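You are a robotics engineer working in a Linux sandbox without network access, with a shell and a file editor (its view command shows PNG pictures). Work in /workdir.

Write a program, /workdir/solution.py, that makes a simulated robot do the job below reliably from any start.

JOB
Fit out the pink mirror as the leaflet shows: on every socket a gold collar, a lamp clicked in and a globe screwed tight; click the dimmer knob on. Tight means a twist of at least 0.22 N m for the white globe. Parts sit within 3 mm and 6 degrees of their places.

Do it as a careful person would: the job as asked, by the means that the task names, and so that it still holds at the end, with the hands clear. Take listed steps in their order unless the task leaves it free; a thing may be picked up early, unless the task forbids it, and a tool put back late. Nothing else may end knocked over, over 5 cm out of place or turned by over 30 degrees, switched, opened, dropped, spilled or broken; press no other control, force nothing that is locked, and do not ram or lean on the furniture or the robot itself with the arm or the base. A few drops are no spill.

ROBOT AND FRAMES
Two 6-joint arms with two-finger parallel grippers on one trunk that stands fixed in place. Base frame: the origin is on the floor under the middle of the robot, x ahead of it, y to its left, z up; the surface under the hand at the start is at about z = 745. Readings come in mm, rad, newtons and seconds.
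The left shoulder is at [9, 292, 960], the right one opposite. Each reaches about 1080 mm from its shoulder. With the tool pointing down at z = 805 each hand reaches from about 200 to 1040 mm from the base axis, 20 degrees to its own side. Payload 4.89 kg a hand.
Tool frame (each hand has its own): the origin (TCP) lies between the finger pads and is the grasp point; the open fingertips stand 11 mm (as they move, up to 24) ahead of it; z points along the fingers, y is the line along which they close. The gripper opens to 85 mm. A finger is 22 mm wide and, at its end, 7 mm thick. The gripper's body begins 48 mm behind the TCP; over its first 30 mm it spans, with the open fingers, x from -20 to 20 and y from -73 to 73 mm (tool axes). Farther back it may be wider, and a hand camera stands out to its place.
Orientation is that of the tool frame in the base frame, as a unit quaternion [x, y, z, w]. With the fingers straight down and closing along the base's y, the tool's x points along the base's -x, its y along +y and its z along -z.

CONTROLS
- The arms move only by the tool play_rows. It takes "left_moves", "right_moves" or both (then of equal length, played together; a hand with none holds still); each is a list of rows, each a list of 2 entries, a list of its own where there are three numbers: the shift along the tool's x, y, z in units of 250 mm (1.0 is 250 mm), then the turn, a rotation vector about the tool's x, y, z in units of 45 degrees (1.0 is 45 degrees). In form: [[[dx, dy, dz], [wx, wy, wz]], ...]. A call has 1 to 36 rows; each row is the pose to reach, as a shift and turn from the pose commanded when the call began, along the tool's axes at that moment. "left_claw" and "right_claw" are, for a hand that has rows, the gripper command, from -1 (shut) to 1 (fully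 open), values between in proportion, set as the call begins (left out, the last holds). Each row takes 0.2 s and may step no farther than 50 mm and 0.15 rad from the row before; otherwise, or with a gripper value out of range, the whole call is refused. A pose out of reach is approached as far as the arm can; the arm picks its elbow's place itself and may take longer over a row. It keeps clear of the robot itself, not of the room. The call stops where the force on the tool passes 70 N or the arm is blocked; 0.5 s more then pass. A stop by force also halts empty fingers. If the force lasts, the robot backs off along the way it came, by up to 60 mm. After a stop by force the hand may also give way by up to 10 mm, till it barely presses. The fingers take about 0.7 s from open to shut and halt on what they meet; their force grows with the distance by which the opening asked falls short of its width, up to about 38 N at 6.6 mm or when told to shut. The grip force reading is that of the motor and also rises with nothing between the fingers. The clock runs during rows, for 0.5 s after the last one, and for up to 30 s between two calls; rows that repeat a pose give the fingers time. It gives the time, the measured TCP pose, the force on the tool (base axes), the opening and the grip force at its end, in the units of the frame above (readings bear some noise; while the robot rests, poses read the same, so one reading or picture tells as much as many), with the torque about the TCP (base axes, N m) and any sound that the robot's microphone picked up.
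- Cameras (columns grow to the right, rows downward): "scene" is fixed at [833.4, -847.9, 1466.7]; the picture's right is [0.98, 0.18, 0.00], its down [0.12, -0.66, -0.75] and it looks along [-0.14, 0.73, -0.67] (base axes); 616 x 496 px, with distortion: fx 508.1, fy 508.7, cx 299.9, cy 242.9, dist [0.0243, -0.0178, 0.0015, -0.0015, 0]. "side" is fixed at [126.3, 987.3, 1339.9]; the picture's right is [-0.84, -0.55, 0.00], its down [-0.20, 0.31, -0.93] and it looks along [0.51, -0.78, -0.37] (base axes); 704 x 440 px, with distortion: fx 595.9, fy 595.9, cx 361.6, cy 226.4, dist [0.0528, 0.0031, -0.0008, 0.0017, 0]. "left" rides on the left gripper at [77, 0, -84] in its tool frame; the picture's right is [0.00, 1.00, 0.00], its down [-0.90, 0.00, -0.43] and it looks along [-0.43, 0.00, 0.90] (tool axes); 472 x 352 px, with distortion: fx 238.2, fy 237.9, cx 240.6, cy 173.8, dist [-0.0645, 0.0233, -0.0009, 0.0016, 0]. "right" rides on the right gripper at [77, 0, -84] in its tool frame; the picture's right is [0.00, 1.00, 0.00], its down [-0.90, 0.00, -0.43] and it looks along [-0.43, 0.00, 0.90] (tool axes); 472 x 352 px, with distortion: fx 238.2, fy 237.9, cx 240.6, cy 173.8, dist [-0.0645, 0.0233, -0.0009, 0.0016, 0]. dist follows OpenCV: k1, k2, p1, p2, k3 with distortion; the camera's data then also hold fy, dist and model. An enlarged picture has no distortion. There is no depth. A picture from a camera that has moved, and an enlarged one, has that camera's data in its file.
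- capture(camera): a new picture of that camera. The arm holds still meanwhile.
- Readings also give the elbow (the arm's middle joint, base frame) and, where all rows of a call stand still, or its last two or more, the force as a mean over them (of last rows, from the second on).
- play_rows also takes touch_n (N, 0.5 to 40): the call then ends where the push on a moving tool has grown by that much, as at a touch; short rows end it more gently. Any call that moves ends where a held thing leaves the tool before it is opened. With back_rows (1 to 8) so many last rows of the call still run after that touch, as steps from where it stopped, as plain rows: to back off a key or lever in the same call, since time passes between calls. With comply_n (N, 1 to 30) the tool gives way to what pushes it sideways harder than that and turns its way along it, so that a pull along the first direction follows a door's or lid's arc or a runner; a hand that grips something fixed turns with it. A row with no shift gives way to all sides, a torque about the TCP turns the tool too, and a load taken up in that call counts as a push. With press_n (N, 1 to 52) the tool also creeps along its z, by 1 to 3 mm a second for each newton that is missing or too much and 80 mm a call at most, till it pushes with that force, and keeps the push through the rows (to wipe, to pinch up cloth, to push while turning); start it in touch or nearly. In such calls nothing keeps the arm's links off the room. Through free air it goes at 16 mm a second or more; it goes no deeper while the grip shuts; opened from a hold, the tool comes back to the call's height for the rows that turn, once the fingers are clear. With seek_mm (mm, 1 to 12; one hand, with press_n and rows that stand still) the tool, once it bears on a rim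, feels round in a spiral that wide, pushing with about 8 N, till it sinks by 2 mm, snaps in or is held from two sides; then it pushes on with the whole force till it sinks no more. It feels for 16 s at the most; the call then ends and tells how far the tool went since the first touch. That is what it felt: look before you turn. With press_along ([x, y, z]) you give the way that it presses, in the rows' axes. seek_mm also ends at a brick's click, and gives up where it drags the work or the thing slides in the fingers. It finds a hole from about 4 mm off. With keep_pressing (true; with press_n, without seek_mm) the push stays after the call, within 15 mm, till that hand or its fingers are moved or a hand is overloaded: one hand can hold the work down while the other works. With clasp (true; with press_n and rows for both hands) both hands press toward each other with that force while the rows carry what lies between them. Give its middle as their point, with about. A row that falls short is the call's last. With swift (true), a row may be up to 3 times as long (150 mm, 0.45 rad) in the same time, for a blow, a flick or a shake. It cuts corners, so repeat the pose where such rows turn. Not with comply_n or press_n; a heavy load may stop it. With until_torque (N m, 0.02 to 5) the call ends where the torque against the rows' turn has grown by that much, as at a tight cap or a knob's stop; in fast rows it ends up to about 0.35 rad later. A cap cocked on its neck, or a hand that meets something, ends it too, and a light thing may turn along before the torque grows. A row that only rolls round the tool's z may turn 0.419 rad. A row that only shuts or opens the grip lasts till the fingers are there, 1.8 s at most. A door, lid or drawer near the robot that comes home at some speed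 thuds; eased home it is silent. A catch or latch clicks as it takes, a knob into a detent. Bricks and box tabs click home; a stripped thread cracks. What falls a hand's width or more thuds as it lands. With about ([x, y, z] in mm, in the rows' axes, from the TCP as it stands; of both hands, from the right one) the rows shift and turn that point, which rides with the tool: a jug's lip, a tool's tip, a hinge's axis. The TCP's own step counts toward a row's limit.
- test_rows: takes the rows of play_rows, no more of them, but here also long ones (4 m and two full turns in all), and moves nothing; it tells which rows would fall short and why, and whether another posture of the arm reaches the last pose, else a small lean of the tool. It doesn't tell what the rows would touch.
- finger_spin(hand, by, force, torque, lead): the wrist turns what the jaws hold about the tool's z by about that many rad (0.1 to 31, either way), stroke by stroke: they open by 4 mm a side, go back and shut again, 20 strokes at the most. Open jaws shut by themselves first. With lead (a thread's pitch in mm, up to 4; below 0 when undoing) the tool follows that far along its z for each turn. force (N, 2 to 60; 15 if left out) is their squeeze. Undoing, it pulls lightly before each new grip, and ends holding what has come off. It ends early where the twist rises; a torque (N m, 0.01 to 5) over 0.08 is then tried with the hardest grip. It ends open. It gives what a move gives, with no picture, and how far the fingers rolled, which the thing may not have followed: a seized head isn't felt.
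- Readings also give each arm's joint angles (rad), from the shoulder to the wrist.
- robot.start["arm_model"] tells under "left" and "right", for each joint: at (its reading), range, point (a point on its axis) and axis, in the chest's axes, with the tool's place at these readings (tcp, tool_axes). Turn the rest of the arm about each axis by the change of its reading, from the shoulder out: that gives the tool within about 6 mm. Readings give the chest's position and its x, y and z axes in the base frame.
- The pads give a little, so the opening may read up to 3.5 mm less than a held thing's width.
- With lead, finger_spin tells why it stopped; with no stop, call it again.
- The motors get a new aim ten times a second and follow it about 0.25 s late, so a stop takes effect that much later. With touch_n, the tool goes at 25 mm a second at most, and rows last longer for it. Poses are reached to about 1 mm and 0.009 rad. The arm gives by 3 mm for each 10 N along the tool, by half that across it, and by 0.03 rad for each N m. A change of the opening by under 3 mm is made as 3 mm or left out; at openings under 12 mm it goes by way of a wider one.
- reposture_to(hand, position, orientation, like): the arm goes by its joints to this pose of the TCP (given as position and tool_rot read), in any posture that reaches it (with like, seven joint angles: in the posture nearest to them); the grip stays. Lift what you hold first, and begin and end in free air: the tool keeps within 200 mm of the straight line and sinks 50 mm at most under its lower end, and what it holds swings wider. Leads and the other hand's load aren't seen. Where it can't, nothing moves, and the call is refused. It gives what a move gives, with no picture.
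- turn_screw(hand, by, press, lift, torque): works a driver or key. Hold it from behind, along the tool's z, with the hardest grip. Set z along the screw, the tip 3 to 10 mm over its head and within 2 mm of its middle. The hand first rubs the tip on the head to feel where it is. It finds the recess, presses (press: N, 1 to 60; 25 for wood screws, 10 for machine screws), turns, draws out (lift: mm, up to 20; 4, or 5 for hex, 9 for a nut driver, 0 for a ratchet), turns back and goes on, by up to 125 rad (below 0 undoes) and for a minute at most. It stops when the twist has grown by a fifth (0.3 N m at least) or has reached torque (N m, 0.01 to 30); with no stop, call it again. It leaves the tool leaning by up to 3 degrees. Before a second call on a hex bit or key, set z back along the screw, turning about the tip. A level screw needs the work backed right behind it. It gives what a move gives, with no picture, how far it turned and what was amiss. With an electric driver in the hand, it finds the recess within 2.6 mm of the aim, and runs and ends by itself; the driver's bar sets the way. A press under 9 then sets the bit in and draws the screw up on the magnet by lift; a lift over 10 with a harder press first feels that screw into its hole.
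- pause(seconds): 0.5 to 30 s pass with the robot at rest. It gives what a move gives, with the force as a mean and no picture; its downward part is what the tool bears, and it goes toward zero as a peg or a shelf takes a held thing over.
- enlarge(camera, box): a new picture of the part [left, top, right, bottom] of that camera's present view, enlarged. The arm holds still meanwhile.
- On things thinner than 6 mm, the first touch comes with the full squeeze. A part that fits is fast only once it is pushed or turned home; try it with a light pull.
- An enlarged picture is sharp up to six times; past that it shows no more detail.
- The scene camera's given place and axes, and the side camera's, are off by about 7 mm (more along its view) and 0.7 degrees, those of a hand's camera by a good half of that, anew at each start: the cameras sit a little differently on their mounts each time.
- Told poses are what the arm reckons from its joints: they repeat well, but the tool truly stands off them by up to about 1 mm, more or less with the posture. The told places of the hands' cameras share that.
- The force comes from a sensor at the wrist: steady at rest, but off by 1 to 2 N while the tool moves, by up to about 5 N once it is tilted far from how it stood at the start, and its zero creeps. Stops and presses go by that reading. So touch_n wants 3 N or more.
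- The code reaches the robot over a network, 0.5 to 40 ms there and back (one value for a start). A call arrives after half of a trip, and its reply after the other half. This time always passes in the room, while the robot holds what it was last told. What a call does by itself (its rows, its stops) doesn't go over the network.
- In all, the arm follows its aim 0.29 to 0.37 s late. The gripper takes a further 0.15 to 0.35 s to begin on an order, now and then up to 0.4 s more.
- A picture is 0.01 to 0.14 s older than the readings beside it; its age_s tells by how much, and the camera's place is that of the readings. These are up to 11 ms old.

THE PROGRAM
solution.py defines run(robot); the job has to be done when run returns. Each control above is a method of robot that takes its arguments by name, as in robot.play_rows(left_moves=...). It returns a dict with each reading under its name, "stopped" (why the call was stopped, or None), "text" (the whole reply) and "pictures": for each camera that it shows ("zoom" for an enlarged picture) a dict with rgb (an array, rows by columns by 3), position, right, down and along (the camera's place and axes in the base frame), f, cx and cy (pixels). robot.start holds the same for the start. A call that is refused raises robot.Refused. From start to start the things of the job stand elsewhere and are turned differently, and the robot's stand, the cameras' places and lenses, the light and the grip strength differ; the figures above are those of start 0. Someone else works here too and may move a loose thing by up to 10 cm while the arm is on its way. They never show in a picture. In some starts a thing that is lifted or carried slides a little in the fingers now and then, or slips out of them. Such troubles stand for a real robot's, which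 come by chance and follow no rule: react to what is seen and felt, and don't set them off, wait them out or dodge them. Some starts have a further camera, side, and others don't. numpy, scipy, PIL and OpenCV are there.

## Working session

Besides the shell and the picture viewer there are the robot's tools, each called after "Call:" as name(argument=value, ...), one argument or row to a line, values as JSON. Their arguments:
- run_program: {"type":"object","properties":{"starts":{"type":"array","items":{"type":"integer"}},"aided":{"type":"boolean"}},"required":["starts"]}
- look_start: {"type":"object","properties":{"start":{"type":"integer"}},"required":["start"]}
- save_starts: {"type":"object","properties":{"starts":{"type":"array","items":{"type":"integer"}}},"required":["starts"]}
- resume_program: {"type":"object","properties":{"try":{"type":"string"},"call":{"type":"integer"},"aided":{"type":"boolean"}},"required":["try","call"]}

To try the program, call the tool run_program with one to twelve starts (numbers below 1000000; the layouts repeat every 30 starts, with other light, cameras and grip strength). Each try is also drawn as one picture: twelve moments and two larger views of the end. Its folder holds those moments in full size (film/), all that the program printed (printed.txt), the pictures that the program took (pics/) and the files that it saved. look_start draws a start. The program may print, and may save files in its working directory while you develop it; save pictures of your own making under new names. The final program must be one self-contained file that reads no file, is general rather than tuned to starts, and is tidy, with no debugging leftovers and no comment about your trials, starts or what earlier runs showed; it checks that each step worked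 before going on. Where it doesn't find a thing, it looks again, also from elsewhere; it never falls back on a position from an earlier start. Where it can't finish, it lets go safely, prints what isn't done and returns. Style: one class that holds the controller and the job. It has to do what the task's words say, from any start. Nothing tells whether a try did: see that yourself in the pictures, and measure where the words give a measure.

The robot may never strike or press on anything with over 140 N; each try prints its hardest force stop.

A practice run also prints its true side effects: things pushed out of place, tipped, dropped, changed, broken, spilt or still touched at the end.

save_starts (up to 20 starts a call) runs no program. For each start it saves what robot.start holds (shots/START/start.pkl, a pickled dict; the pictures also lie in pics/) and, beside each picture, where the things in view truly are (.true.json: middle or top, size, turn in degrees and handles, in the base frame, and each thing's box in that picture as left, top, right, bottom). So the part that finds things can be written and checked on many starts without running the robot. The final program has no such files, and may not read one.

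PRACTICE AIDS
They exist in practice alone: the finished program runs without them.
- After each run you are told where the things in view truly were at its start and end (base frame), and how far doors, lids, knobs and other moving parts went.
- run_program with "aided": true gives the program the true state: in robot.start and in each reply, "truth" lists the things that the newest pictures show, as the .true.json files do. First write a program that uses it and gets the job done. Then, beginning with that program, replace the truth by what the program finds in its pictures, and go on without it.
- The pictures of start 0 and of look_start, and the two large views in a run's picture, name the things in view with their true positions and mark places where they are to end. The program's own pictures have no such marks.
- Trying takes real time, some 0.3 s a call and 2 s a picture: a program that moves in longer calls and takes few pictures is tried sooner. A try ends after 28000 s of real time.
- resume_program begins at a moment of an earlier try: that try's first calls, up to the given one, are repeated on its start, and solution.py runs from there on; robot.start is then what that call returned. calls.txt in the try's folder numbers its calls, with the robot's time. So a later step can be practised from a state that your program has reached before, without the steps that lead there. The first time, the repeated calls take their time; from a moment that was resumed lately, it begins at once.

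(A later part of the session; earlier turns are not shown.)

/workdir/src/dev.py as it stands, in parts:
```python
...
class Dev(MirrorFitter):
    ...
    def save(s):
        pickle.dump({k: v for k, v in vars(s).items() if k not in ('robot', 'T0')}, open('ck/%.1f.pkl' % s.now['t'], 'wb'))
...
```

View /workdir/runs/050_start197/film.png

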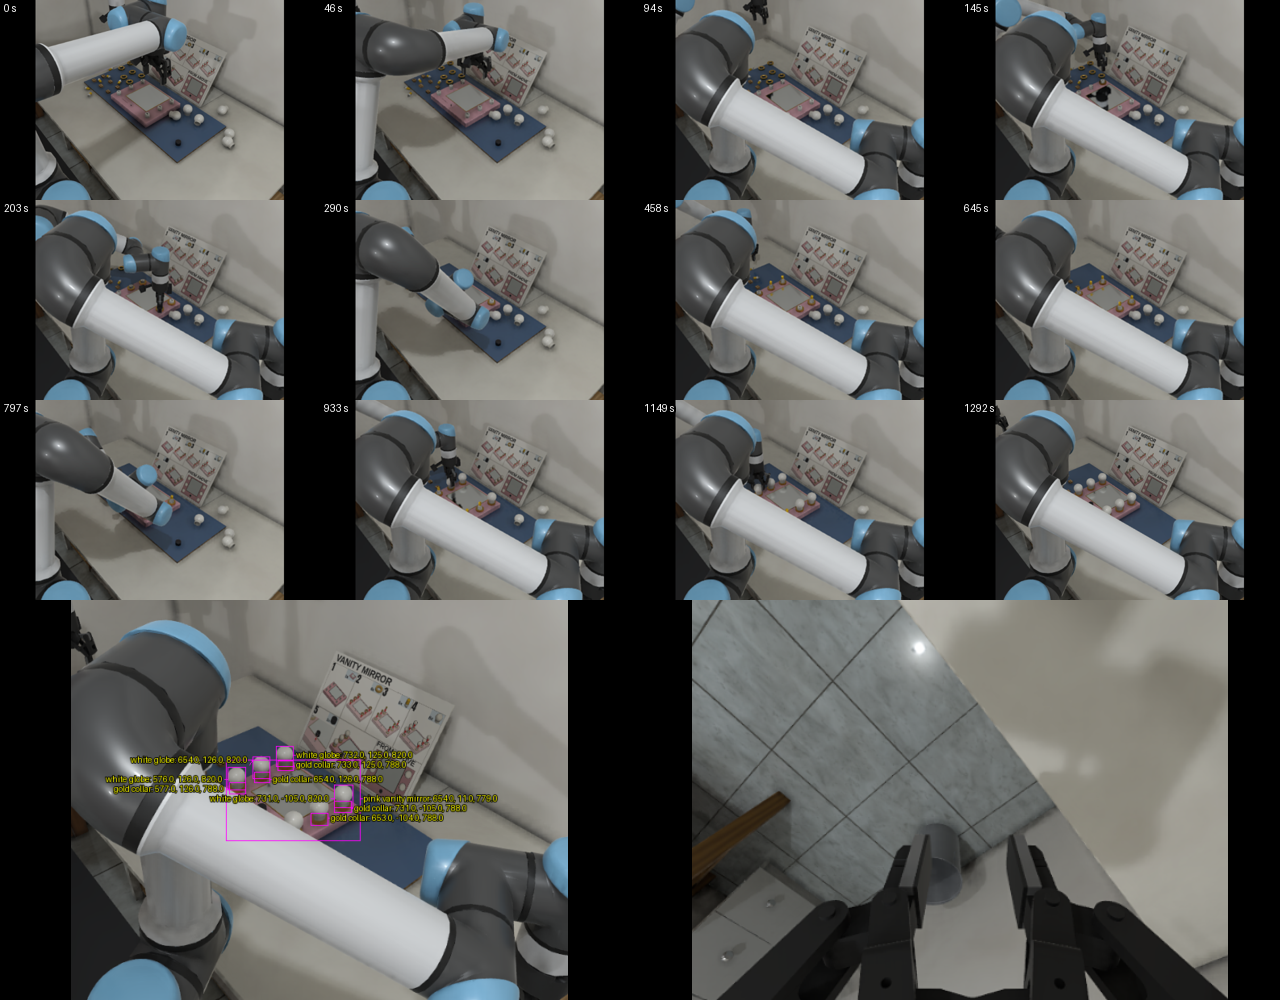

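View /workdir/runs/050_start192/film.png

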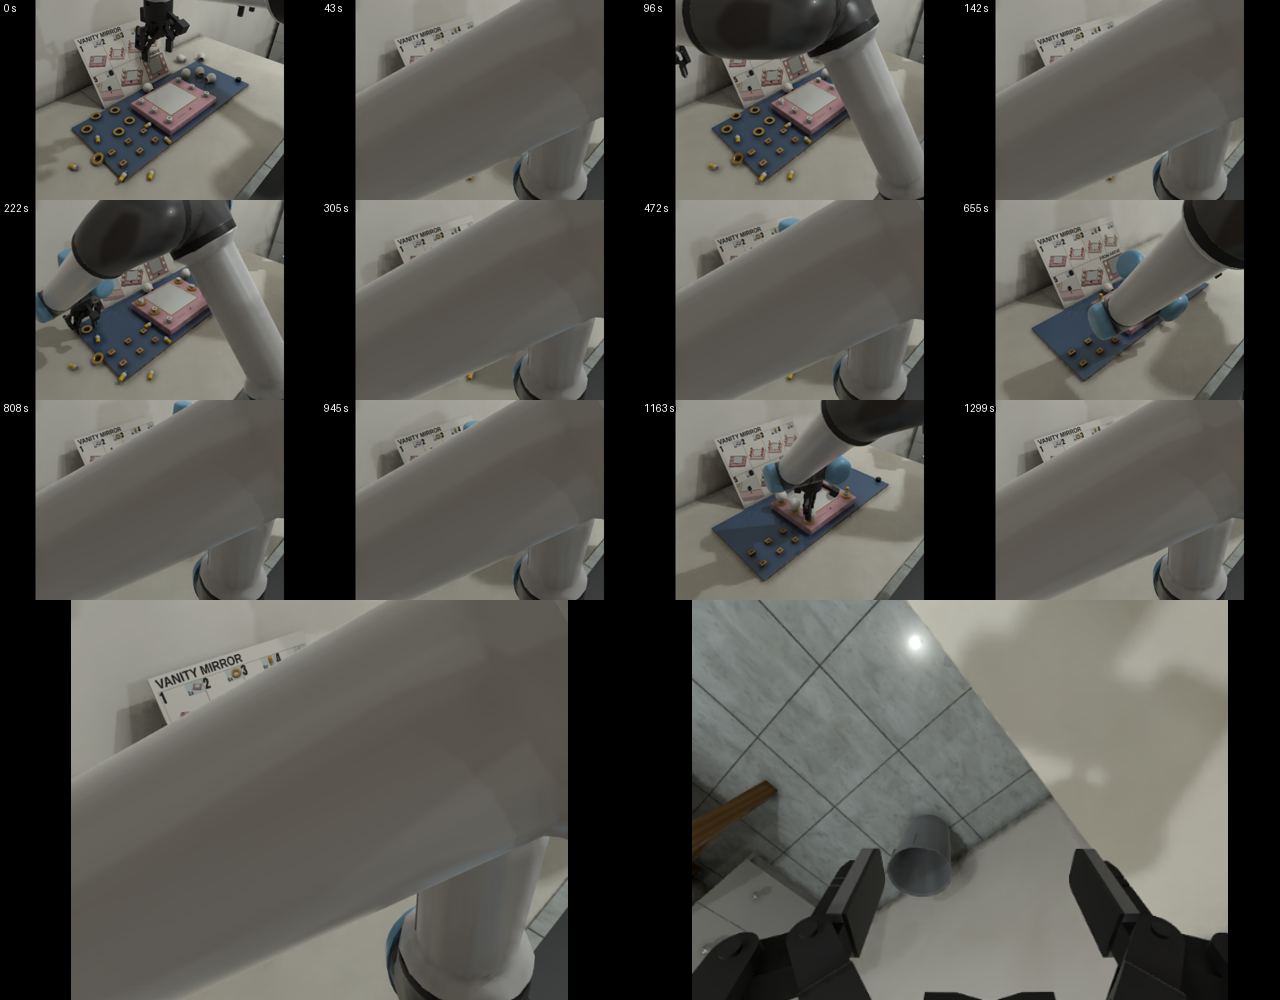

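```bash
cd /workdir && grep -n -A14 "def park" solution.py; grep -n "^PARK" solution.py; cat > inspect_end.py <<'E'
import numpy as np
from scipy.spatial.transform import Rotation as R
from PIL import Image
def go(robot, now, hand, p, rot):
    p0=np.array(now[hand+'_position']); r0=R.from_quat(now[hand+'_tool_rot'])
    d=r0.inv().apply(np.array(p,float)-p0); w=(r0.inv()*rot).as_rotvec()
    n=int(min(36,max(np.linalg.norm(d)/35,np.linalg.norm(w)/.12)+1))
    rows=[[list(d*k/n/250),list(w*k/n/(np.pi/4))] for k in range(1,n+1)]
    return robot.play_rows(**{hand+'_moves':rows})
def run(robot):
    now=robot.start; down=R.from_quat([0,1,0,0])
    print(now['right_position'],now['right_tool_rot'])
    now=go(robot,now,'right',[560,-350,1000],down)
    now=go(robot,now,'right',[600,0,960],down)
    print(now['stopped'],now['right_position'])
    r=robot.enlarge(camera='right',box=[60,0,412,262])
    Image.fromarray(r['pictures']['zoom']['rgb']).save('end_view.png')
E
cp inspect_end.py solution.py; tail -1 runs/050_start192/calls.txt; tail -1 runs/050_start197/calls.txt
```

```text
750:    def park(self, hand):
751-        aside = np.array([450.0, 740 * SIDE[hand], self.level + TRAVEL + 50])
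752-        if apart(self.aim[hand].p, aside) > 20:
753-            self.move(hand, *self.route(hand, Record(p=aside, R=self.downward(hand, aside))))
754-
755-    def travel(self, hand, goal, opening=None, rest=0):
756-        """Take one hand to a pose, with the other one out of its way."""
757-        self.park(OTHER[hand])
758-        self.move(hand, *self.route(hand, goal), opening=opening, rest=rest)
759-
760-    # ------------------------------------------------------------ looking
761-
762-    def look(self, hand, point=None, half=None):
763-        """A view from the hand's camera of half mm to either side of a point, or of everything."""
764-        arm = self.arms[hand]
798 1299.4 s play_rows
792 1292.3 s play_rows
```

Call:
resume_program(
  try="050_start192",
  call=798,
)

```text
start 192: the program ran to its end; ended at 1305 s after 3 calls; force stops 0; side effects: none; picture: runs/051_start192/film.png
truly, at the start (base frame, mm): pink vanity mirror middle [605.0, 10.0, 779.0], turned -90.0 degrees; gold collar middle [730.0, 355.0, 758.0], turned -90.0 degrees; gold collar middle [770.0, 289.0, 758.0], turned 52.0 degrees; gold collar middle [747.0, 214.0, 758.0], turned -91.0 degrees; gold collar middle [589.0, 400.0, 756.0], turned -172.0 degrees; gold collar middle [637.0, 278.0, 758.0], turned -97.0 degrees; gold collar middle [656.0, 211.0, 758.0], turned -90.0 degrees; yellow lamp capsule middle [618.0, 472.0, 753.0], turned 116.0 degrees; white globe middle [710.0, -190.0, 781.0], turned -90.0 degrees; yellow lamp capsule middle [661.0, 353.0, 761.0], turned 75.0 degrees; white globe middle [607.0, -253.0, 775.0], turned -15.0 degrees; yellow lamp capsule middle [588.0, 176.0, 761.0], turned 9.0 degrees; white globe middle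 [782.0, -411.0, 766.0], turned 37.0 degrees; yellow lamp capsule middle [425.0, 316.0, 753.0], turned -147.0 degrees; white globe middle [753.0, 21.0, 775.0], turned 83.0 degrees; yellow lamp capsule middle [485.0, 180.0, 761.0], turned -107.0 degrees
truly, at the end (base frame, mm): pink vanity mirror middle [605.0, 9.0, 779.0], turned -90.0 degrees; gold collar middle [527.0, 124.0, 788.0], turned -122.0 degrees; gold collar middle [605.0, -106.0, 788.0], turned 32.0 degrees; gold collar middle [606.0, 124.0, 788.0], turned -104.0 degrees; gold collar middle [527.0, -106.0, 788.0], turned -147.0 degrees; gold collar middle [682.0, -106.0, 788.0], turned -122.0 degrees; gold collar middle [684.0, 124.0, 788.0], turned -94.0 degrees; yellow lamp capsule middle [606.0, 124.0, 814.0], turned -91.0 degrees; white globe middle [684.0, 123.0, 820.0], turned -6.0 degrees; yellow lamp capsule middle [605.0, -106.0, 814.0], turned 89.0 degrees; white globe middle [605.0, -106.0, 820.0], turned 92.0 degrees; yellow lamp capsule middle [684.0, 123.0, 814.0], turned -91.0 degrees; white globe middle [528.0, 124.0, 820.0], turned -156.0 degrees; yellow lamp capsule middle [528.0, 124.0, 814.0], turned 90.0 degrees; white globe middle [683.0, -107.0, 820.0], turned 84.0 degrees; yellow lamp capsule middle [683.0, -107.0, 814.0], turned -91.0 degrees
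[451.3, -741.2, 957.4] [0.336, 0.942, 0.002, 0.0]
None [599.5, 0.4, 961.6]
```

Call:
resume_program(
  try="050_start197",
  call=792,
)

```text
start 197: the program ran to its end; ended at 1298 s after 3 calls; force stops 0; side effects: none; picture: runs/052_start197/film.png
truly, at the start (base frame, mm): pink vanity mirror middle [655.0, 10.0, 779.0], turned -90.0 degrees; gold collar middle [834.0, 375.0, 758.0], turned 47.0 degrees; gold collar middle [780.0, 283.0, 758.0], turned -90.0 degrees; gold collar middle [797.0, 216.0, 758.0], turned 60.0 degrees; gold collar middle [757.0, 362.0, 758.0], turned -115.0 degrees; gold collar middle [710.0, 272.0, 758.0], turned -90.0 degrees; gold collar middle [706.0, 211.0, 758.0], turned -90.0 degrees; yellow lamp capsule middle [711.0, 404.0, 752.0], turned 90.0 degrees; white globe middle [760.0, -190.0, 781.0], turned -90.0 degrees; yellow lamp capsule middle [663.0, 246.0, 761.0], turned -71.0 degrees; white globe middle [791.0, -416.0, 766.0], turned -64.0 degrees; yellow lamp capsule middle [647.0, 329.0, 761.0], turned 178.0 degrees; white globe middle [750.0, -442.0, 766.0], turned 173.0 degrees; yellow lamp capsule middle [498.0, 324.0, 752.0], turned -159.0 degrees; white globe middle [692.0, -175.0, 775.0], turned 20.0 degrees; yellow lamp capsule middle [478.0, 263.0, 752.0], turned 108.0 degrees
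truly, at the end (base frame, mm): pink vanity mirror middle [654.0, 11.0, 779.0], turned -90.0 degrees; gold collar middle [577.0, 126.0, 788.0], turned 15.0 degrees; gold collar middle [653.0, -104.0, 788.0], turned -117.0 degrees; gold collar middle [731.0, -105.0, 788.0], turned 37.0 degrees; gold collar middle [575.0, -103.0, 788.0], turned -161.0 degrees; gold collar middle [654.0, 126.0, 788.0], turned -102.0 degrees; gold collar middle [733.0, 125.0, 788.0], turned -96.0 degrees; yellow lamp capsule middle [653.0, -104.0, 814.0], turned -90.0 degrees; white globe middle [732.0, 125.0, 820.0], turned -32.0 degrees; yellow lamp capsule middle [654.0, 126.0, 814.0], turned 90.0 degrees; white globe middle [654.0, 126.0, 820.0], turned -29.0 degrees; yellow lamp capsule middle [731.0, -105.0, 814.0], turned 92.0 degrees; white globe middle [576.0, 126.0, 820.0], turned -177.0 degrees; yellow lamp capsule middle [575.0, -104.0, 814.0], turned -94.0 degrees; white globe middle [731.0, -105.0, 820.0], turned 62.0 degrees; yellow lamp capsule middle [732.0, 125.0, 814.0], turned -90.0 degrees
[447.2, -739.8, 960.3] [0.338, 0.941, 0.001, 0.001]
None [598.1, -0.1, 958.9]
```

```bash
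cd /workdir && cp solution_final_a.py solution.py && cmp solution.py runs/050_start185/solution.py && echo restored; python3 - <<'E'
import glob
from PIL import Image
fs=[glob.glob(f'runs/{r}/**/end_view.png',recursive=True)[0] for r in ('051_start192','052_start197')]
M=Image.new('RGB',(1400,540))
for i,f in enumerate(fs):
    im=Image.open(f).convert('RGB'); im=im.resize((700,int(700*im.height/im.width))); M.paste(im,(i*700,0))
M.save('v/end_050c.png')
E
```

```text
restored
```

View /workdir/v/end_050c.png

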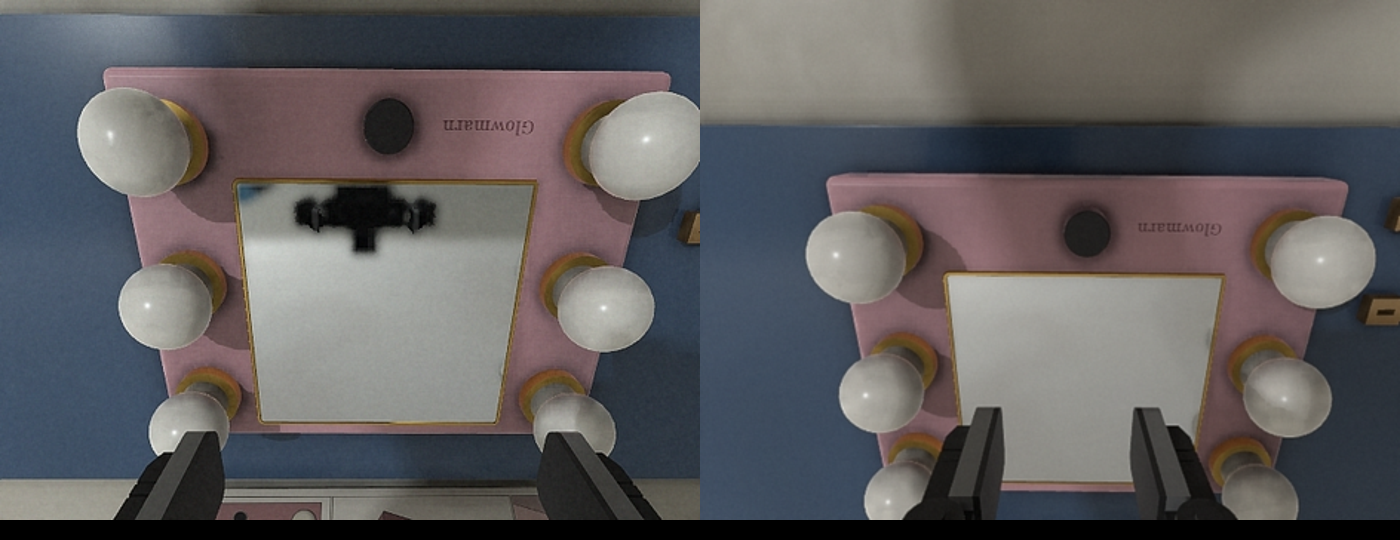

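Call:
run_program(
  starts=[198,199,200,201,202,203,204,205,206,207,208,209],
)

```text
start 198: the program ran to its end; ended at 1210 s after 756 calls; force stops 0; side effects: none; picture: runs/053_start198/film.png
truly, at the start (base frame, mm): pink vanity mirror middle [605.0, 60.0, 779.0], turned -90.0 degrees; gold collar middle [799.0, 418.0, 755.0], turned 77.0 degrees; gold collar middle [669.0, 431.0, 758.0], turned 89.0 degrees; gold collar middle [730.0, 261.0, 758.0], turned -90.0 degrees; gold collar middle [729.0, 453.0, 755.0], turned -77.0 degrees; gold collar middle [694.0, 342.0, 758.0], turned 117.0 degrees; gold collar middle [656.0, 261.0, 758.0], turned -90.0 degrees; yellow lamp capsule middle [639.0, 383.0, 761.0], turned 141.0 degrees; white globe middle [710.0, -140.0, 781.0], turned -90.0 degrees; yellow lamp capsule middle [604.0, 321.0, 761.0], turned -166.0 degrees; white globe middle [714.0, -298.0, 775.0], turned 46.0 degrees; yellow lamp capsule middle [594.0, 360.0, 761.0], turned 41.0 degrees; white globe middle [727.0, -385.0, 766.0], turned -158.0 degrees; yellow lamp capsule middle [437.0, 287.0, 752.0], turned 102.0 degrees; white globe middle [616.0, -147.0, 775.0], turned 11.0 degrees; yellow lamp capsule middle [552.0, 313.0, 761.0], turned 36.0 degrees
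truly, at the end (base frame, mm): pink vanity mirror middle [606.0, 59.0, 779.0], turned -90.0 degrees; gold collar middle [606.0, 174.0, 788.0], turned 52.0 degrees; gold collar middle [527.0, -56.0, 788.0], turned 29.0 degrees; gold collar middle [683.0, 174.0, 788.0], turned -97.0 degrees; gold collar middle [528.0, 174.0, 788.0], turned 165.0 degrees; gold collar middle [606.0, -56.0, 788.0], turned 76.0 degrees; gold collar middle [683.0, -56.0, 788.0], turned -113.0 degrees; yellow lamp capsule middle [606.0, 174.0, 814.0], turned 90.0 degrees; white globe middle [684.0, -56.0, 820.0], turned -18.0 degrees; yellow lamp capsule middle [684.0, 174.0, 814.0], turned -90.0 degrees; white globe middle [606.0, 174.0, 820.0], turned -142.0 degrees; yellow lamp capsule middle [528.0, 174.0, 814.0], turned -90.0 degrees; white globe middle [528.0, 174.0, 820.0], turned -146.0 degrees; yellow lamp capsule middle [606.0, -56.0, 814.0], turned 90.0 degrees; white globe middle [606.0, -56.0, 820.0], turned 88.0 degrees; yellow lamp capsule middle [528.0, -56.0, 814.0], turned -94.0 degrees
The mirror is fitted out.

start 199: the program ran to its end; ended at 1348 s after 812 calls; force stops 0; side effects: none; picture: runs/053_start199/film.png
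truly, at the start (base frame, mm): pink vanity mirror middle [705.0, 60.0, 779.0], turned -90.0 degrees; gold collar middle [893.0, 439.0, 755.0], turned 158.0 degrees; gold collar middle [827.0, 363.0, 758.0], turned 136.0 degrees; gold collar middle [830.0, 261.0, 758.0], turned -90.0 degrees; gold collar middle [764.0, 437.0, 758.0], turned -131.0 degrees; gold collar middle [721.0, 358.0, 758.0], turned -67.0 degrees; gold collar middle [730.0, 273.0, 758.0], turned 72.0 degrees; yellow lamp capsule middle [817.0, 461.0, 752.0], turned 44.0 degrees; white globe middle [844.0, -150.0, 775.0], turned 4.0 degrees; yellow lamp capsule middle [685.0, 453.0, 754.0], turned 26.0 degrees; white globe middle [729.0, -255.0, 775.0], turned -80.0 degrees; yellow lamp capsule middle [940.0, 345.0, 753.0], turned -27.0 degrees; white globe middle [788.0, -295.0, 775.0], turned 179.0 degrees; yellow lamp capsule middle [665.0, 308.0, 761.0], turned -10.0 degrees; white globe middle [725.0, -140.0, 781.0], turned -90.0 degrees; yellow lamp capsule middle [544.0, 349.0, 752.0], turned -180.0 degrees
truly, at the end (base frame, mm): pink vanity mirror middle [706.0, 61.0, 779.0], turned -90.0 degrees; gold collar middle [627.0, -54.0, 788.0], turned 94.0 degrees; gold collar middle [628.0, 177.0, 788.0], turned 112.0 degrees; gold collar middle [783.0, 176.0, 788.0], turned -94.0 degrees; gold collar middle [706.0, -53.0, 788.0], turned -168.0 degrees; gold collar middle [705.0, 176.0, 788.0], turned -88.0 degrees; gold collar middle [784.0, -53.0, 788.0], turned 54.0 degrees; yellow lamp capsule middle [706.0, 176.0, 814.0], turned 90.0 degrees; white globe middle [784.0, -54.0, 820.0], turned -149.0 degrees; yellow lamp capsule middle [628.0, 176.0, 814.0], turned -89.0 degrees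; white globe middle [628.0, -54.0, 820.0], turned -158.0 degrees; yellow lamp capsule middle [784.0, -54.0, 814.0], turned 90.0 degrees; white globe middle [628.0, 176.0, 820.0], turned -141.0 degrees; yellow lamp capsule middle [784.0, 176.0, 814.0], turned -92.0 degrees; white globe middle [784.0, 176.0, 820.0], turned 1.0 degrees; yellow lamp capsule middle [706.0, -54.0, 814.0], turned -88.0 degrees
The mirror is fitted out.

start 200: the program ran to its end; ended at 1301 s after 811 calls; force stops 0; side effects: none; picture: runs/053_start200/film.png
truly, at the start (base frame, mm): pink vanity mirror middle [655.0, -90.0, 779.0], turned -90.0 degrees; gold collar middle [783.0, 301.0, 755.0], turned -175.0 degrees; gold collar middle [780.0, 183.0, 758.0], turned -90.0 degrees; gold collar middle [806.0, -43.0, 758.0], turned 76.0 degrees; gold collar middle [660.0, 287.0, 758.0], turned -179.0 degrees; gold collar middle [706.0, 183.0, 758.0], turned -90.0 degrees; gold collar middle [706.0, 111.0, 758.0], turned -90.0 degrees; yellow lamp capsule middle [832.0, 240.0, 761.0], turned -40.0 degrees; white globe middle [805.0, -306.0, 775.0], turned 97.0 degrees; yellow lamp capsule middle [734.0, 270.0, 761.0], turned 38.0 degrees; white globe middle [760.0, -366.0, 781.0], turned -90.0 degrees; yellow lamp capsule middle [634.0, 149.0, 761.0], turned -172.0 degrees; white globe middle [811.0, -516.0, 766.0], turned -30.0 degrees; yellow lamp capsule middle [503.0, 35.0, 752.0], turned 158.0 degrees; white globe middle [675.0, -290.0, 781.0], turned -90.0 degrees; yellow lamp capsule middle [527.0, 289.0, 761.0], turned 26.0 degrees
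truly, at the end (base frame, mm): pink vanity mirror middle [655.0, -88.0, 779.0], turned -90.0 degrees; gold collar middle [578.0, -204.0, 788.0], turned -134.0 degrees; gold collar middle [656.0, -204.0, 788.0], turned -121.0 degrees; gold collar middle [655.0, 27.0, 788.0], turned 72.0 degrees; gold collar middle [578.0, 26.0, 788.0], turned 159.0 degrees; gold collar middle [733.0, 27.0, 788.0], turned -101.0 degrees; gold collar middle [735.0, -203.0, 788.0], turned -117.0 degrees; yellow lamp capsule middle [733.0, 27.0, 814.0], turned 89.0 degrees; white globe middle [578.0, -204.0, 820.0], turned -176.0 degrees; yellow lamp capsule middle [656.0, -203.0, 814.0], turned -89.0 degrees; white globe middle [733.0, 27.0, 820.0], turned 7.0 degrees; yellow lamp capsule middle [655.0, 27.0, 814.0], turned 90.0 degrees; white globe middle [656.0, -203.0, 820.0], turned -163.0 degrees; yellow lamp capsule middle [577.0, 26.0, 814.0], turned 91.0 degrees; white globe middle [734.0, -203.0, 820.0], turned -26.0 degrees; yellow lamp capsule middle [734.0, -203.0, 814.0], turned 90.0 degrees
Mishap: the lamp is not where it was
Mishap: the lamp is no longer there
The mirror is fitted out.

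start 201: the program ran to its end; ended at 1389 s after 857 calls; force stops 0; side effects: none; picture: runs/053_start201/film.png
truly, at the start (base frame, mm): pink vanity mirror middle [605.0, 60.0, 779.0], turned -90.0 degrees; gold collar middle [792.0, 385.0, 756.0], turned 175.0 degrees; gold collar middle [730.0, 333.0, 758.0], turned -90.0 degrees; gold collar middle [730.0, 261.0, 758.0], turned -90.0 degrees; gold collar middle [705.0, 422.0, 758.0], turned -142.0 degrees; gold collar middle [625.0, 413.0, 758.0], turned -122.0 degrees; gold collar middle [672.0, 286.0, 758.0], turned 0.0 degrees; yellow lamp capsule middle [686.0, 364.0, 761.0], turned 164.0 degrees; white globe middle [735.0, -130.0, 775.0], turned -169.0 degrees; yellow lamp capsule middle [595.0, 361.0, 761.0], turned 163.0 degrees; white globe middle [713.0, -388.0, 766.0], turned 70.0 degrees; yellow lamp capsule middle [601.0, 308.0, 761.0], turned -173.0 degrees; white globe middle [703.0, -308.0, 775.0], turned 59.0 degrees; yellow lamp capsule middle [557.0, 356.0, 761.0], turned 150.0 degrees; white globe middle [625.0, -140.0, 781.0], turned -90.0 degrees; yellow lamp capsule middle [444.0, 160.0, 752.0], turned -103.0 degrees
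truly, at the end (base frame, mm): pink vanity mirror middle [607.0, 61.0, 779.0], turned -90.0 degrees; gold collar middle [529.0, -54.0, 788.0], turned 123.0 degrees; gold collar middle [607.0, -54.0, 788.0], turned -131.0 degrees; gold collar middle [685.0, -55.0, 788.0], turned -113.0 degrees; gold collar middle [530.0, 176.0, 788.0], turned 167.0 degrees; gold collar middle [686.0, 175.0, 788.0], turned -144.0 degrees; gold collar middle [608.0, 175.0, 788.0], turned -9.0 degrees; yellow lamp capsule middle [685.0, -55.0, 814.0], turned 90.0 degrees; white globe middle [685.0, -55.0, 820.0], turned -147.0 degrees; yellow lamp capsule middle [607.0, -54.0, 814.0], turned -90.0 degrees; white globe middle [607.0, -54.0, 820.0], turned -156.0 degrees; yellow lamp capsule middle [608.0, 176.0, 814.0], turned 89.0 degrees; white globe middle [608.0, 176.0, 820.0], turned 163.0 degrees; yellow lamp capsule middle [530.0, 176.0, 814.0], turned 89.0 degrees; white globe middle [686.0, 175.0, 820.0], turned -2.0 degrees; yellow lamp capsule middle [686.0, 175.0, 814.0], turned 90.0 degrees
The mirror is fitted out.

start 202: the program ran to its end; ended at 1444 s after 852 calls; force stops 0; side effects: none; picture: runs/053_start202/film.png
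truly, at the start (base frame, mm): pink vanity mirror middle [705.0, -40.0, 779.0], turned -90.0 degrees; gold collar middle [896.0, 253.0, 755.0], turned -174.0 degrees; gold collar middle [847.0, 328.0, 758.0], turned -74.0 degrees; gold collar middle [841.0, 177.0, 758.0], turned 112.0 degrees; gold collar middle [776.0, 307.0, 758.0], turned -178.0 degrees; gold collar middle [756.0, 233.0, 758.0], turned -90.0 degrees; gold collar middle [727.0, 170.0, 758.0], turned 138.0 degrees; yellow lamp capsule middle [703.0, 299.0, 761.0], turned 178.0 degrees; white globe middle [822.0, -226.0, 775.0], turned 19.0 degrees; yellow lamp capsule middle [675.0, 233.0, 774.0], turned -90.0 degrees; white globe middle [808.0, -410.0, 775.0], turned -11.0 degrees; yellow lamp capsule middle [705.0, 247.0, 761.0], turned 70.0 degrees; white globe middle [738.0, -469.0, 766.0], turned 25.0 degrees; yellow lamp capsule middle [550.0, 287.0, 752.0], turned -167.0 degrees; white globe middle [722.0, -226.0, 775.0], turned -170.0 degrees; yellow lamp capsule middle [619.0, 183.0, 761.0], turned 72.0 degrees
truly, at the end (base frame, mm): pink vanity mirror middle [705.0, -38.0, 779.0], turned -90.0 degrees; gold collar middle [626.0, -153.0, 788.0], turned 115.0 degrees; gold collar middle [627.0, 77.0, 788.0], turned -106.0 degrees; gold collar middle [704.0, -153.0, 788.0], turned 85.0 degrees; gold collar middle [705.0, 77.0, 788.0], turned 168.0 degrees; gold collar middle [783.0, 77.0, 788.0], turned -101.0 degrees; gold collar middle [783.0, -153.0, 788.0], turned 113.0 degrees; yellow lamp capsule middle [704.0, -153.0, 814.0], turned 89.0 degrees; white globe middle [705.0, 77.0, 820.0], turned -169.0 degrees; yellow lamp capsule middle [782.0, -153.0, 814.0], turned -90.0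 degrees; white globe middle [626.0, -153.0, 820.0], turned 165.0 degrees; yellow lamp capsule middle [705.0, 77.0, 814.0], turned 90.0 degrees; white globe middle [627.0, 77.0, 820.0], turned -180.0 degrees; yellow lamp capsule middle [626.0, -153.0, 814.0], turned 91.0 degrees; white globe middle [783.0, 77.0, 820.0], turned -176.0 degrees; yellow lamp capsule middle [627.0, 77.0, 814.0], turned 90.0 degrees
Mishap: the lamp is not where it was
Mishap: the lamp is no longer there
The mirror is fitted out.

start 203: the program ran to its end; ended at 1303 s after 783 calls; force stops 0; side effects: none; picture: runs/053_start203/film.png
truly, at the start (base frame, mm): pink vanity mirror middle [705.0, 60.0, 779.0], turned -90.0 degrees; gold collar middle [830.0, 447.0, 756.0], turned 88.0 degrees; gold collar middle [827.0, 363.0, 758.0], turned -44.0 degrees; gold collar middle [855.0, 230.0, 758.0], turned -91.0 degrees; gold collar middle [749.0, 435.0, 758.0], turned -71.0 degrees; gold collar middle [896.0, 336.0, 755.0], turned -77.0 degrees; gold collar middle [858.0, 27.0, 758.0], turned 10.0 degrees; yellow lamp capsule middle [686.0, 458.0, 752.0], turned 51.0 degrees; white globe middle [810.0, -140.0, 781.0], turned -90.0 degrees; yellow lamp capsule middle [755.0, 381.0, 761.0], turned 51.0 degrees; white globe middle [931.0, -250.0, 767.0], turned 59.0 degrees; yellow lamp capsule middle [691.0, 311.0, 761.0], turned -44.0 degrees; white globe middle [790.0, -206.0, 775.0], turned 125.0 degrees; yellow lamp capsule middle [566.0, 416.0, 761.0], turned -114.0 degrees; white globe middle [725.0, -140.0, 781.0], turned -90.0 degrees; yellow lamp capsule middle [547.0, 220.0, 752.0], turned -175.0 degrees
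truly, at the end (base frame, mm): pink vanity mirror middle [705.0, 60.0, 779.0], turned -90.0 degrees; gold collar middle [705.0, -55.0, 788.0], turned 157.0 degrees; gold collar middle [627.0, 176.0, 788.0], turned -90.0 degrees; gold collar middle [783.0, 176.0, 788.0], turned -95.0 degrees; gold collar middle [704.0, 175.0, 788.0], turned -94.0 degrees; gold collar middle [627.0, -55.0, 788.0], turned -143.0 degrees; gold collar middle [783.0, -56.0, 788.0], turned 11.0 degrees; yellow lamp capsule middle [705.0, -55.0, 814.0], turned 90.0 degrees; white globe middle [783.0, -55.0, 820.0], turned -48.0 degrees; yellow lamp capsule middle [783.0, -55.0, 814.0], turned 91.0 degrees; white globe middle [627.0, -55.0, 820.0], turned -45.0 degrees; yellow lamp capsule middle [627.0, -55.0, 814.0], turned -89.0 degrees; white globe middle [627.0, 175.0, 820.0], turned -172.0 degrees; yellow lamp capsule middle [705.0, 175.0, 814.0], turned 89.0 degrees; white globe middle [783.0, 175.0, 820.0], turned -22.0 degrees; yellow lamp capsule middle [783.0, 175.0, 814.0], turned 91.0 degrees
Mishap: the collar is not where it was
Mishap: the collar is no longer there
The mirror is fitted out.

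start 204: the program ran to its end; ended at 1283 s after 777 calls; force stops 0; side effects: none; picture: runs/053_start204/film.png
truly, at the start (base frame, mm): pink vanity mirror middle [755.0, -40.0, 779.0], turned -90.0 degrees; gold collar middle [880.0, 305.0, 758.0], turned -90.0 degrees; gold collar middle [944.0, 299.0, 756.0], turned 32.0 degrees; gold collar middle [844.0, 150.0, 758.0], turned -68.0 degrees; gold collar middle [939.0, 213.0, 757.0], turned -64.0 degrees; gold collar middle [817.0, 231.0, 758.0], turned -92.0 degrees; gold collar middle [770.0, 163.0, 758.0], turned 6.0 degrees; yellow lamp capsule middle [734.0, 269.0, 761.0], turned 159.0 degrees; white globe middle [860.0, -240.0, 781.0], turned -90.0 degrees; yellow lamp capsule middle [725.0, 233.0, 774.0], turned -90.0 degrees; white globe middle [897.0, -298.0, 775.0], turned 11.0 degrees; yellow lamp capsule middle [725.0, 161.0, 774.0], turned -90.0 degrees; white globe middle [877.0, -461.0, 766.0], turned 150.0 degrees; yellow lamp capsule middle [565.0, 153.0, 752.0], turned 4.0 degrees; white globe middle [766.0, -221.0, 775.0], turned 5.0 degrees; yellow lamp capsule middle [634.0, 339.0, 761.0], turned 176.0 degrees
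truly, at the end (base frame, mm): pink vanity mirror middle [755.0, -39.0, 779.0], turned -90.0 degrees; gold collar middle [756.0, 76.0, 788.0], turned -101.0 degrees; gold collar middle [678.0, 76.0, 788.0], turned 15.0 degrees; gold collar middle [677.0, -154.0, 788.0], turned -66.0 degrees; gold collar middle [833.0, -155.0, 788.0], turned -93.0 degrees; gold collar middle [755.0, -154.0, 788.0], turned -117.0 degrees; gold collar middle [834.0, 76.0, 788.0], turned -3.0 degrees; yellow lamp capsule middle [677.0, -154.0, 814.0], turned 91.0 degrees; white globe middle [833.0, -155.0, 820.0], turned -9.0 degrees; yellow lamp capsule middle [834.0, 75.0, 814.0], turned -91.0 degrees; white globe middle [678.0, 76.0, 820.0], turned -146.0 degrees; yellow lamp capsule middle [833.0, -155.0, 814.0], turned -91.0 degrees; white globe middle [756.0, 76.0, 820.0], turned -143.0 degrees; yellow lamp capsule middle [755.0, -154.0, 814.0], turned 90.0 degrees; white globe middle [834.0, 75.0, 820.0], turned -140.0 degrees; yellow lamp capsule middle [756.0, 76.0, 814.0], turned 90.0 degrees
The mirror is fitted out.

start 205: the program ran to its end; ended at 1368 s after 818 calls; force stops 0; side effects: none; picture: runs/053_start205/film.png
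truly, at the start (base frame, mm): pink vanity mirror middle [605.0, -40.0, 779.0], turned -90.0 degrees; gold collar middle [694.0, 326.0, 758.0], turned 60.0 degrees; gold collar middle [730.0, 233.0, 758.0], turned -90.0 degrees; gold collar middle [730.0, 161.0, 758.0], turned -90.0 degrees; gold collar middle [794.0, 285.0, 756.0], turned -171.0 degrees; gold collar middle [656.0, 233.0, 758.0], turned -90.0 degrees; gold collar middle [663.0, 147.0, 758.0], turned 53.0 degrees; yellow lamp capsule middle [622.0, 316.0, 761.0], turned 15.0 degrees; white globe middle [744.0, -223.0, 775.0], turned 72.0 degrees; yellow lamp capsule middle [596.0, 211.0, 761.0], turned -71.0 degrees; white globe middle [839.0, -312.0, 768.0], turned 104.0 degrees; yellow lamp capsule middle [596.0, 174.0, 761.0], turned -1.0 degrees; white globe middle [687.0, -346.0, 775.0], turned 16.0 degrees; yellow lamp capsule middle [524.0, 332.0, 761.0], turned 29.0 degrees; white globe middle [625.0, -240.0, 781.0], turned -90.0 degrees; yellow lamp capsule middle [426.0, 225.0, 752.0], turned -81.0 degrees
truly, at the end (base frame, mm): pink vanity mirror middle [605.0, -42.0, 779.0], turned -90.0 degrees; gold collar middle [526.0, 73.0, 788.0], turned 38.0 degrees; gold collar middle [604.0, -157.0, 788.0], turned -122.0 degrees; gold collar middle [683.0, 72.0, 788.0], turned -96.0 degrees; gold collar middle [526.0, -156.0, 788.0], turned 140.0 degrees; gold collar middle [604.0, 73.0, 788.0], turned -107.0 degrees; gold collar middle [682.0, -158.0, 788.0], turned 32.0 degrees; yellow lamp capsule middle [682.0, -158.0, 814.0], turned 89.0 degrees; white globe middle [682.0, -158.0, 820.0], turned 64.0 degrees; yellow lamp capsule middle [604.0, -157.0, 814.0], turned 89.0 degrees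; white globe middle [527.0, 73.0, 820.0], turned 99.0 degrees; yellow lamp capsule middle [527.0, 73.0, 814.0], turned -91.0 degrees; white globe middle [605.0, 73.0, 820.0], turned -149.0 degrees; yellow lamp capsule middle [526.0, -157.0, 814.0], turned -90.0 degrees; white globe middle [683.0, 72.0, 820.0], turned -3.0 degrees; yellow lamp capsule middle [605.0, 73.0, 814.0], turned 89.0 degrees
The mirror is fitted out.

start 206: the program ran to its end; ended at 1351 s after 797 calls; force stops 0; side effects: none; picture: runs/053_start206/film.png
truly, at the start (base frame, mm): pink vanity mirror middle [705.0, 10.0, 779.0], turned -90.0 degrees; gold collar middle [897.0, 386.0, 755.0], turned -143.0 degrees; gold collar middle [830.0, 283.0, 758.0], turned -90.0 degrees; gold collar middle [830.0, 211.0, 758.0], turned -90.0 degrees; gold collar middle [756.0, 355.0, 758.0], turned -90.0 degrees; gold collar middle [768.0, 294.0, 758.0], turned -85.0 degrees; gold collar middle [765.0, 212.0, 758.0], turned 13.0 degrees; yellow lamp capsule middle [704.0, 312.0, 761.0], turned -32.0 degrees; white globe middle [844.0, -184.0, 775.0], turned 145.0 degrees; yellow lamp capsule middle [675.0, 283.0, 774.0], turned -90.0 degrees; white globe middle [915.0, -268.0, 766.0], turned 132.0 degrees; yellow lamp capsule middle [675.0, 211.0, 774.0], turned -90.0 degrees; white globe middle [939.0, -430.0, 767.0], turned -37.0 degrees; yellow lamp capsule middle [546.0, 327.0, 752.0], turned -140.0 degrees; white globe middle [725.0, -190.0, 781.0], turned -90.0 degrees; yellow lamp capsule middle [547.0, 106.0, 752.0], turned -168.0 degrees
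truly, at the end (base frame, mm): pink vanity mirror middle [705.0, 11.0, 779.0], turned -90.0 degrees; gold collar middle [705.0, -104.0, 788.0], turned 133.0 degrees; gold collar middle [782.0, -104.0, 788.0], turned -111.0 degrees; gold collar middle [783.0, 127.0, 788.0], turned -97.0 degrees; gold collar middle [627.0, -104.0, 788.0], turned -133.0 degrees; gold collar middle [627.0, 126.0, 788.0], turned -83.0 degrees; gold collar middle [705.0, 126.0, 788.0], turned 4.0 degrees; yellow lamp capsule middle [705.0, -104.0, 814.0], turned 89.0 degrees; white globe middle [783.0, -104.0, 820.0], turned -124.0 degrees; yellow lamp capsule middle [783.0, -104.0, 814.0], turned -91.0 degrees; white globe middle [627.0, 126.0, 820.0], turned -113.0 degrees; yellow lamp capsule middle [783.0, 126.0, 814.0], turned -95.0 degrees; white globe middle [705.0, 126.0, 820.0], turned 97.0 degrees; yellow lamp capsule middle [627.0, 126.0, 814.0], turned -91.0 degrees; white globe middle [783.0, 126.0, 820.0], turned 26.0 degrees; yellow lamp capsule middle [705.0, 126.0, 814.0], turned -90.0 degrees
The mirror is fitted out.

start 207: the program ran to its end; ended at 1325 s after 811 calls; force stops 0; side effects: none; picture: runs/053_start207/film.png
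truly, at the start (base frame, mm): pink vanity mirror middle [705.0, -40.0, 779.0], turned -90.0 degrees; gold collar middle [861.0, 346.0, 757.0], turned 168.0 degrees; gold collar middle [883.0, 231.0, 758.0], turned -10.0 degrees; gold collar middle [830.0, 161.0, 758.0], turned -90.0 degrees; gold collar middle [736.0, 323.0, 758.0], turned -143.0 degrees; gold collar middle [787.0, 256.0, 758.0], turned -10.0 degrees; gold collar middle [756.0, 161.0, 758.0], turned -90.0 degrees; yellow lamp capsule middle [698.0, 222.0, 761.0], turned 4.0 degrees; white globe middle [857.0, -179.0, 775.0], turned -80.0 degrees; yellow lamp capsule middle [793.0, 388.0, 753.0], turned -71.0 degrees; white globe middle [842.0, -355.0, 775.0], turned 148.0 degrees; yellow lamp capsule middle [675.0, 161.0, 774.0], turned -90.0 degrees; white globe middle [748.0, -509.0, 766.0], turned -42.0 degrees; yellow lamp capsule middle [538.0, 223.0, 752.0], turned -7.0 degrees; white globe middle [845.0, -262.0, 775.0], turned -166.0 degrees; yellow lamp capsule middle [582.0, 310.0, 761.0], turned -28.0 degrees
truly, at the end (base frame, mm): pink vanity mirror middle [702.0, -40.0, 779.0], turned -90.0 degrees; gold collar middle [625.0, 74.0, 788.0], turned 33.0 degrees; gold collar middle [702.0, -156.0, 788.0], turned -36.0 degrees; gold collar middle [780.0, 75.0, 788.0], turned -100.0 degrees; gold collar middle [625.0, -156.0, 788.0], turned 160.0 degrees; gold collar middle [703.0, 74.0, 788.0], turned 6.0 degrees; gold collar middle [780.0, -155.0, 788.0], turned -115.0 degrees; yellow lamp capsule middle [624.0, 75.0, 814.0], turned 91.0 degrees; white globe middle [781.0, -155.0, 820.0], turned 53.0 degrees; yellow lamp capsule middle [702.0, 75.0, 814.0], turned 95.0 degrees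; white globe middle [703.0, -155.0, 820.0], turned 174.0 degrees; yellow lamp capsule middle [781.0, -155.0, 814.0], turned -88.0 degrees; white globe middle [702.0, 75.0, 820.0], turned 4.0 degrees; yellow lamp capsule middle [625.0, -155.0, 814.0], turned 90.0 degrees; white globe middle [625.0, -155.0, 820.0], turned 169.0 degrees; yellow lamp capsule middle [703.0, -155.0, 814.0], turned -89.0 degrees
Mishap: the collar is not where it was
Mishap: the collar is no longer there
The mirror is fitted out.

start 208: the program ran to its end; ended at 1271 s after 767 calls; force stops 0; side effects: none; picture: runs/053_start208/film.png
truly, at the start (base frame, mm): pink vanity mirror middle [731.0, 66.0, 779.0], turned -92.0 degrees; gold collar middle [878.0, 450.0, 755.0], turned -56.0 degrees; gold collar middle [830.0, 333.0, 758.0], turned -90.0 degrees; gold collar middle [827.0, 271.0, 758.0], turned 111.0 degrees; gold collar middle [770.0, 415.0, 758.0], turned -6.0 degrees; gold collar middle [756.0, 333.0, 758.0], turned -90.0 degrees; gold collar middle [722.0, 275.0, 758.0], turned -106.0 degrees; yellow lamp capsule middle [720.0, 381.0, 761.0], turned 162.0 degrees; white globe middle [849.0, -132.0, 775.0], turned -149.0 degrees; yellow lamp capsule middle [836.0, 473.0, 753.0], turned -90.0 degrees; white globe middle [942.0, -307.0, 766.0], turned -161.0 degrees; yellow lamp capsule middle [705.0, 411.0, 761.0], turned -115.0 degrees; white globe middle [805.0, -236.0, 775.0], turned 61.0 degrees; yellow lamp capsule middle [581.0, 278.0, 761.0], turned -24.0 degrees; white globe middle [711.0, -124.0, 775.0], turned -105.0 degrees; yellow lamp capsule middle [531.0, 201.0, 752.0], turned -122.0 degrees
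truly, at the end (base frame, mm): pink vanity mirror middle [731.0, 66.0, 779.0], turned -92.0 degrees; gold collar middle [650.0, -45.0, 788.0], turned 146.0 degrees; gold collar middle [727.0, -49.0, 788.0], turned -126.0 degrees; gold collar middle [656.0, 185.0, 788.0], turned 83.0 degrees; gold collar middle [734.0, 181.0, 788.0], turned -28.0 degrees; gold collar middle [805.0, -51.0, 788.0], turned -123.0 degrees; gold collar middle [812.0, 179.0, 788.0], turned -123.0 degrees; yellow lamp capsule middle [735.0, 181.0, 814.0], turned 88.0 degrees; white globe middle [813.0, 179.0, 820.0], turned -167.0 degrees; yellow lamp capsule middle [657.0, 184.0, 814.0], turned -92.0 degrees; white globe middle [727.0, -48.0, 820.0], turned 35.0 degrees; yellow lamp capsule middle [727.0, -48.0, 814.0], turned 89.0 degrees; white globe middle [735.0, 181.0, 820.0], turned -164.0 degrees; yellow lamp capsule middle [813.0, 179.0, 814.0], turned -90.0 degrees; white globe middle [805.0, -51.0, 820.0], turned -173.0 degrees; yellow lamp capsule middle [805.0, -51.0, 814.0], turned 86.0 degrees
Mishap: the collar is not where it was
Mishap: the collar is no longer there
The mirror is fitted out.

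start 209: the program ran to its end; ended at 1291 s after 803 calls; force stops 0; side effects: none; picture: runs/053_start209/film.png
truly, at the start (base frame, mm): pink vanity mirror middle [705.0, 10.0, 779.0], turned -90.0 degrees; gold collar middle [858.0, 374.0, 758.0], turned 104.0 degrees; gold collar middle [873.0, 274.0, 758.0], turned -136.0 degrees; gold collar middle [830.0, 211.0, 758.0], turned -90.0 degrees; gold collar middle [737.0, 345.0, 758.0], turned -40.0 degrees; gold collar middle [756.0, 283.0, 758.0], turned -90.0 degrees; gold collar middle [732.0, 207.0, 758.0], turned -101.0 degrees; yellow lamp capsule middle [801.0, 287.0, 761.0], turned 102.0 degrees; white globe middle [810.0, -190.0, 781.0], turned -90.0 degrees; yellow lamp capsule middle [700.0, 274.0, 761.0], turned -163.0 degrees; white globe middle [796.0, -410.0, 766.0], turned -146.0 degrees; yellow lamp capsule middle [675.0, 211.0, 774.0], turned -90.0 degrees; white globe middle [867.0, -437.0, 766.0], turned -60.0 degrees; yellow lamp capsule middle [642.0, 181.0, 761.0], turned -93.0 degrees; white globe middle [725.0, -190.0, 781.0], turned -90.0 degrees; yellow lamp capsule middle [650.0, 345.0, 761.0], turned 140.0 degrees
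truly, at the end (base frame, mm): pink vanity mirror middle [705.0, 10.0, 779.0], turned -90.0 degrees; gold collar middle [705.0, -105.0, 788.0], turned 65.0 degrees; gold collar middle [783.0, 125.0, 788.0], turned -143.0 degrees; gold collar middle [782.0, -105.0, 788.0], turned -111.0 degrees; gold collar middle [627.0, 125.0, 788.0], turned -69.0 degrees; gold collar middle [626.0, -104.0, 788.0], turned -118.0 degrees; gold collar middle [705.0, 126.0, 788.0], turned -110.0 degrees; yellow lamp capsule middle [705.0, 125.0, 814.0], turned 91.0 degrees; white globe middle [783.0, -105.0, 820.0], turned 7.0 degrees; yellow lamp capsule middle [627.0, -105.0, 814.0], turned 90.0 degrees; white globe middle [627.0, 125.0, 820.0], turned -117.0 degrees; yellow lamp capsule middle [783.0, -105.0, 814.0], turned -90.0 degrees; white globe middle [705.0, -105.0, 820.0], turned -43.0 degrees; yellow lamp capsule middle [783.0, 125.0, 814.0], turned -92.0 degrees; white globe middle [783.0, 125.0, 820.0], turned 25.0 degrees; yellow lamp capsule middle [627.0, 125.0, 814.0], turned -90.0 degrees
Mishap: the right hand did not get the lamp
Mishap: the right hand was stopped: stopped in row 4 (right hand): the held thing left the tool; the commanded pose is now the measured one
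Mishap: the lamp is no longer there
The mirror is fitted out.
```

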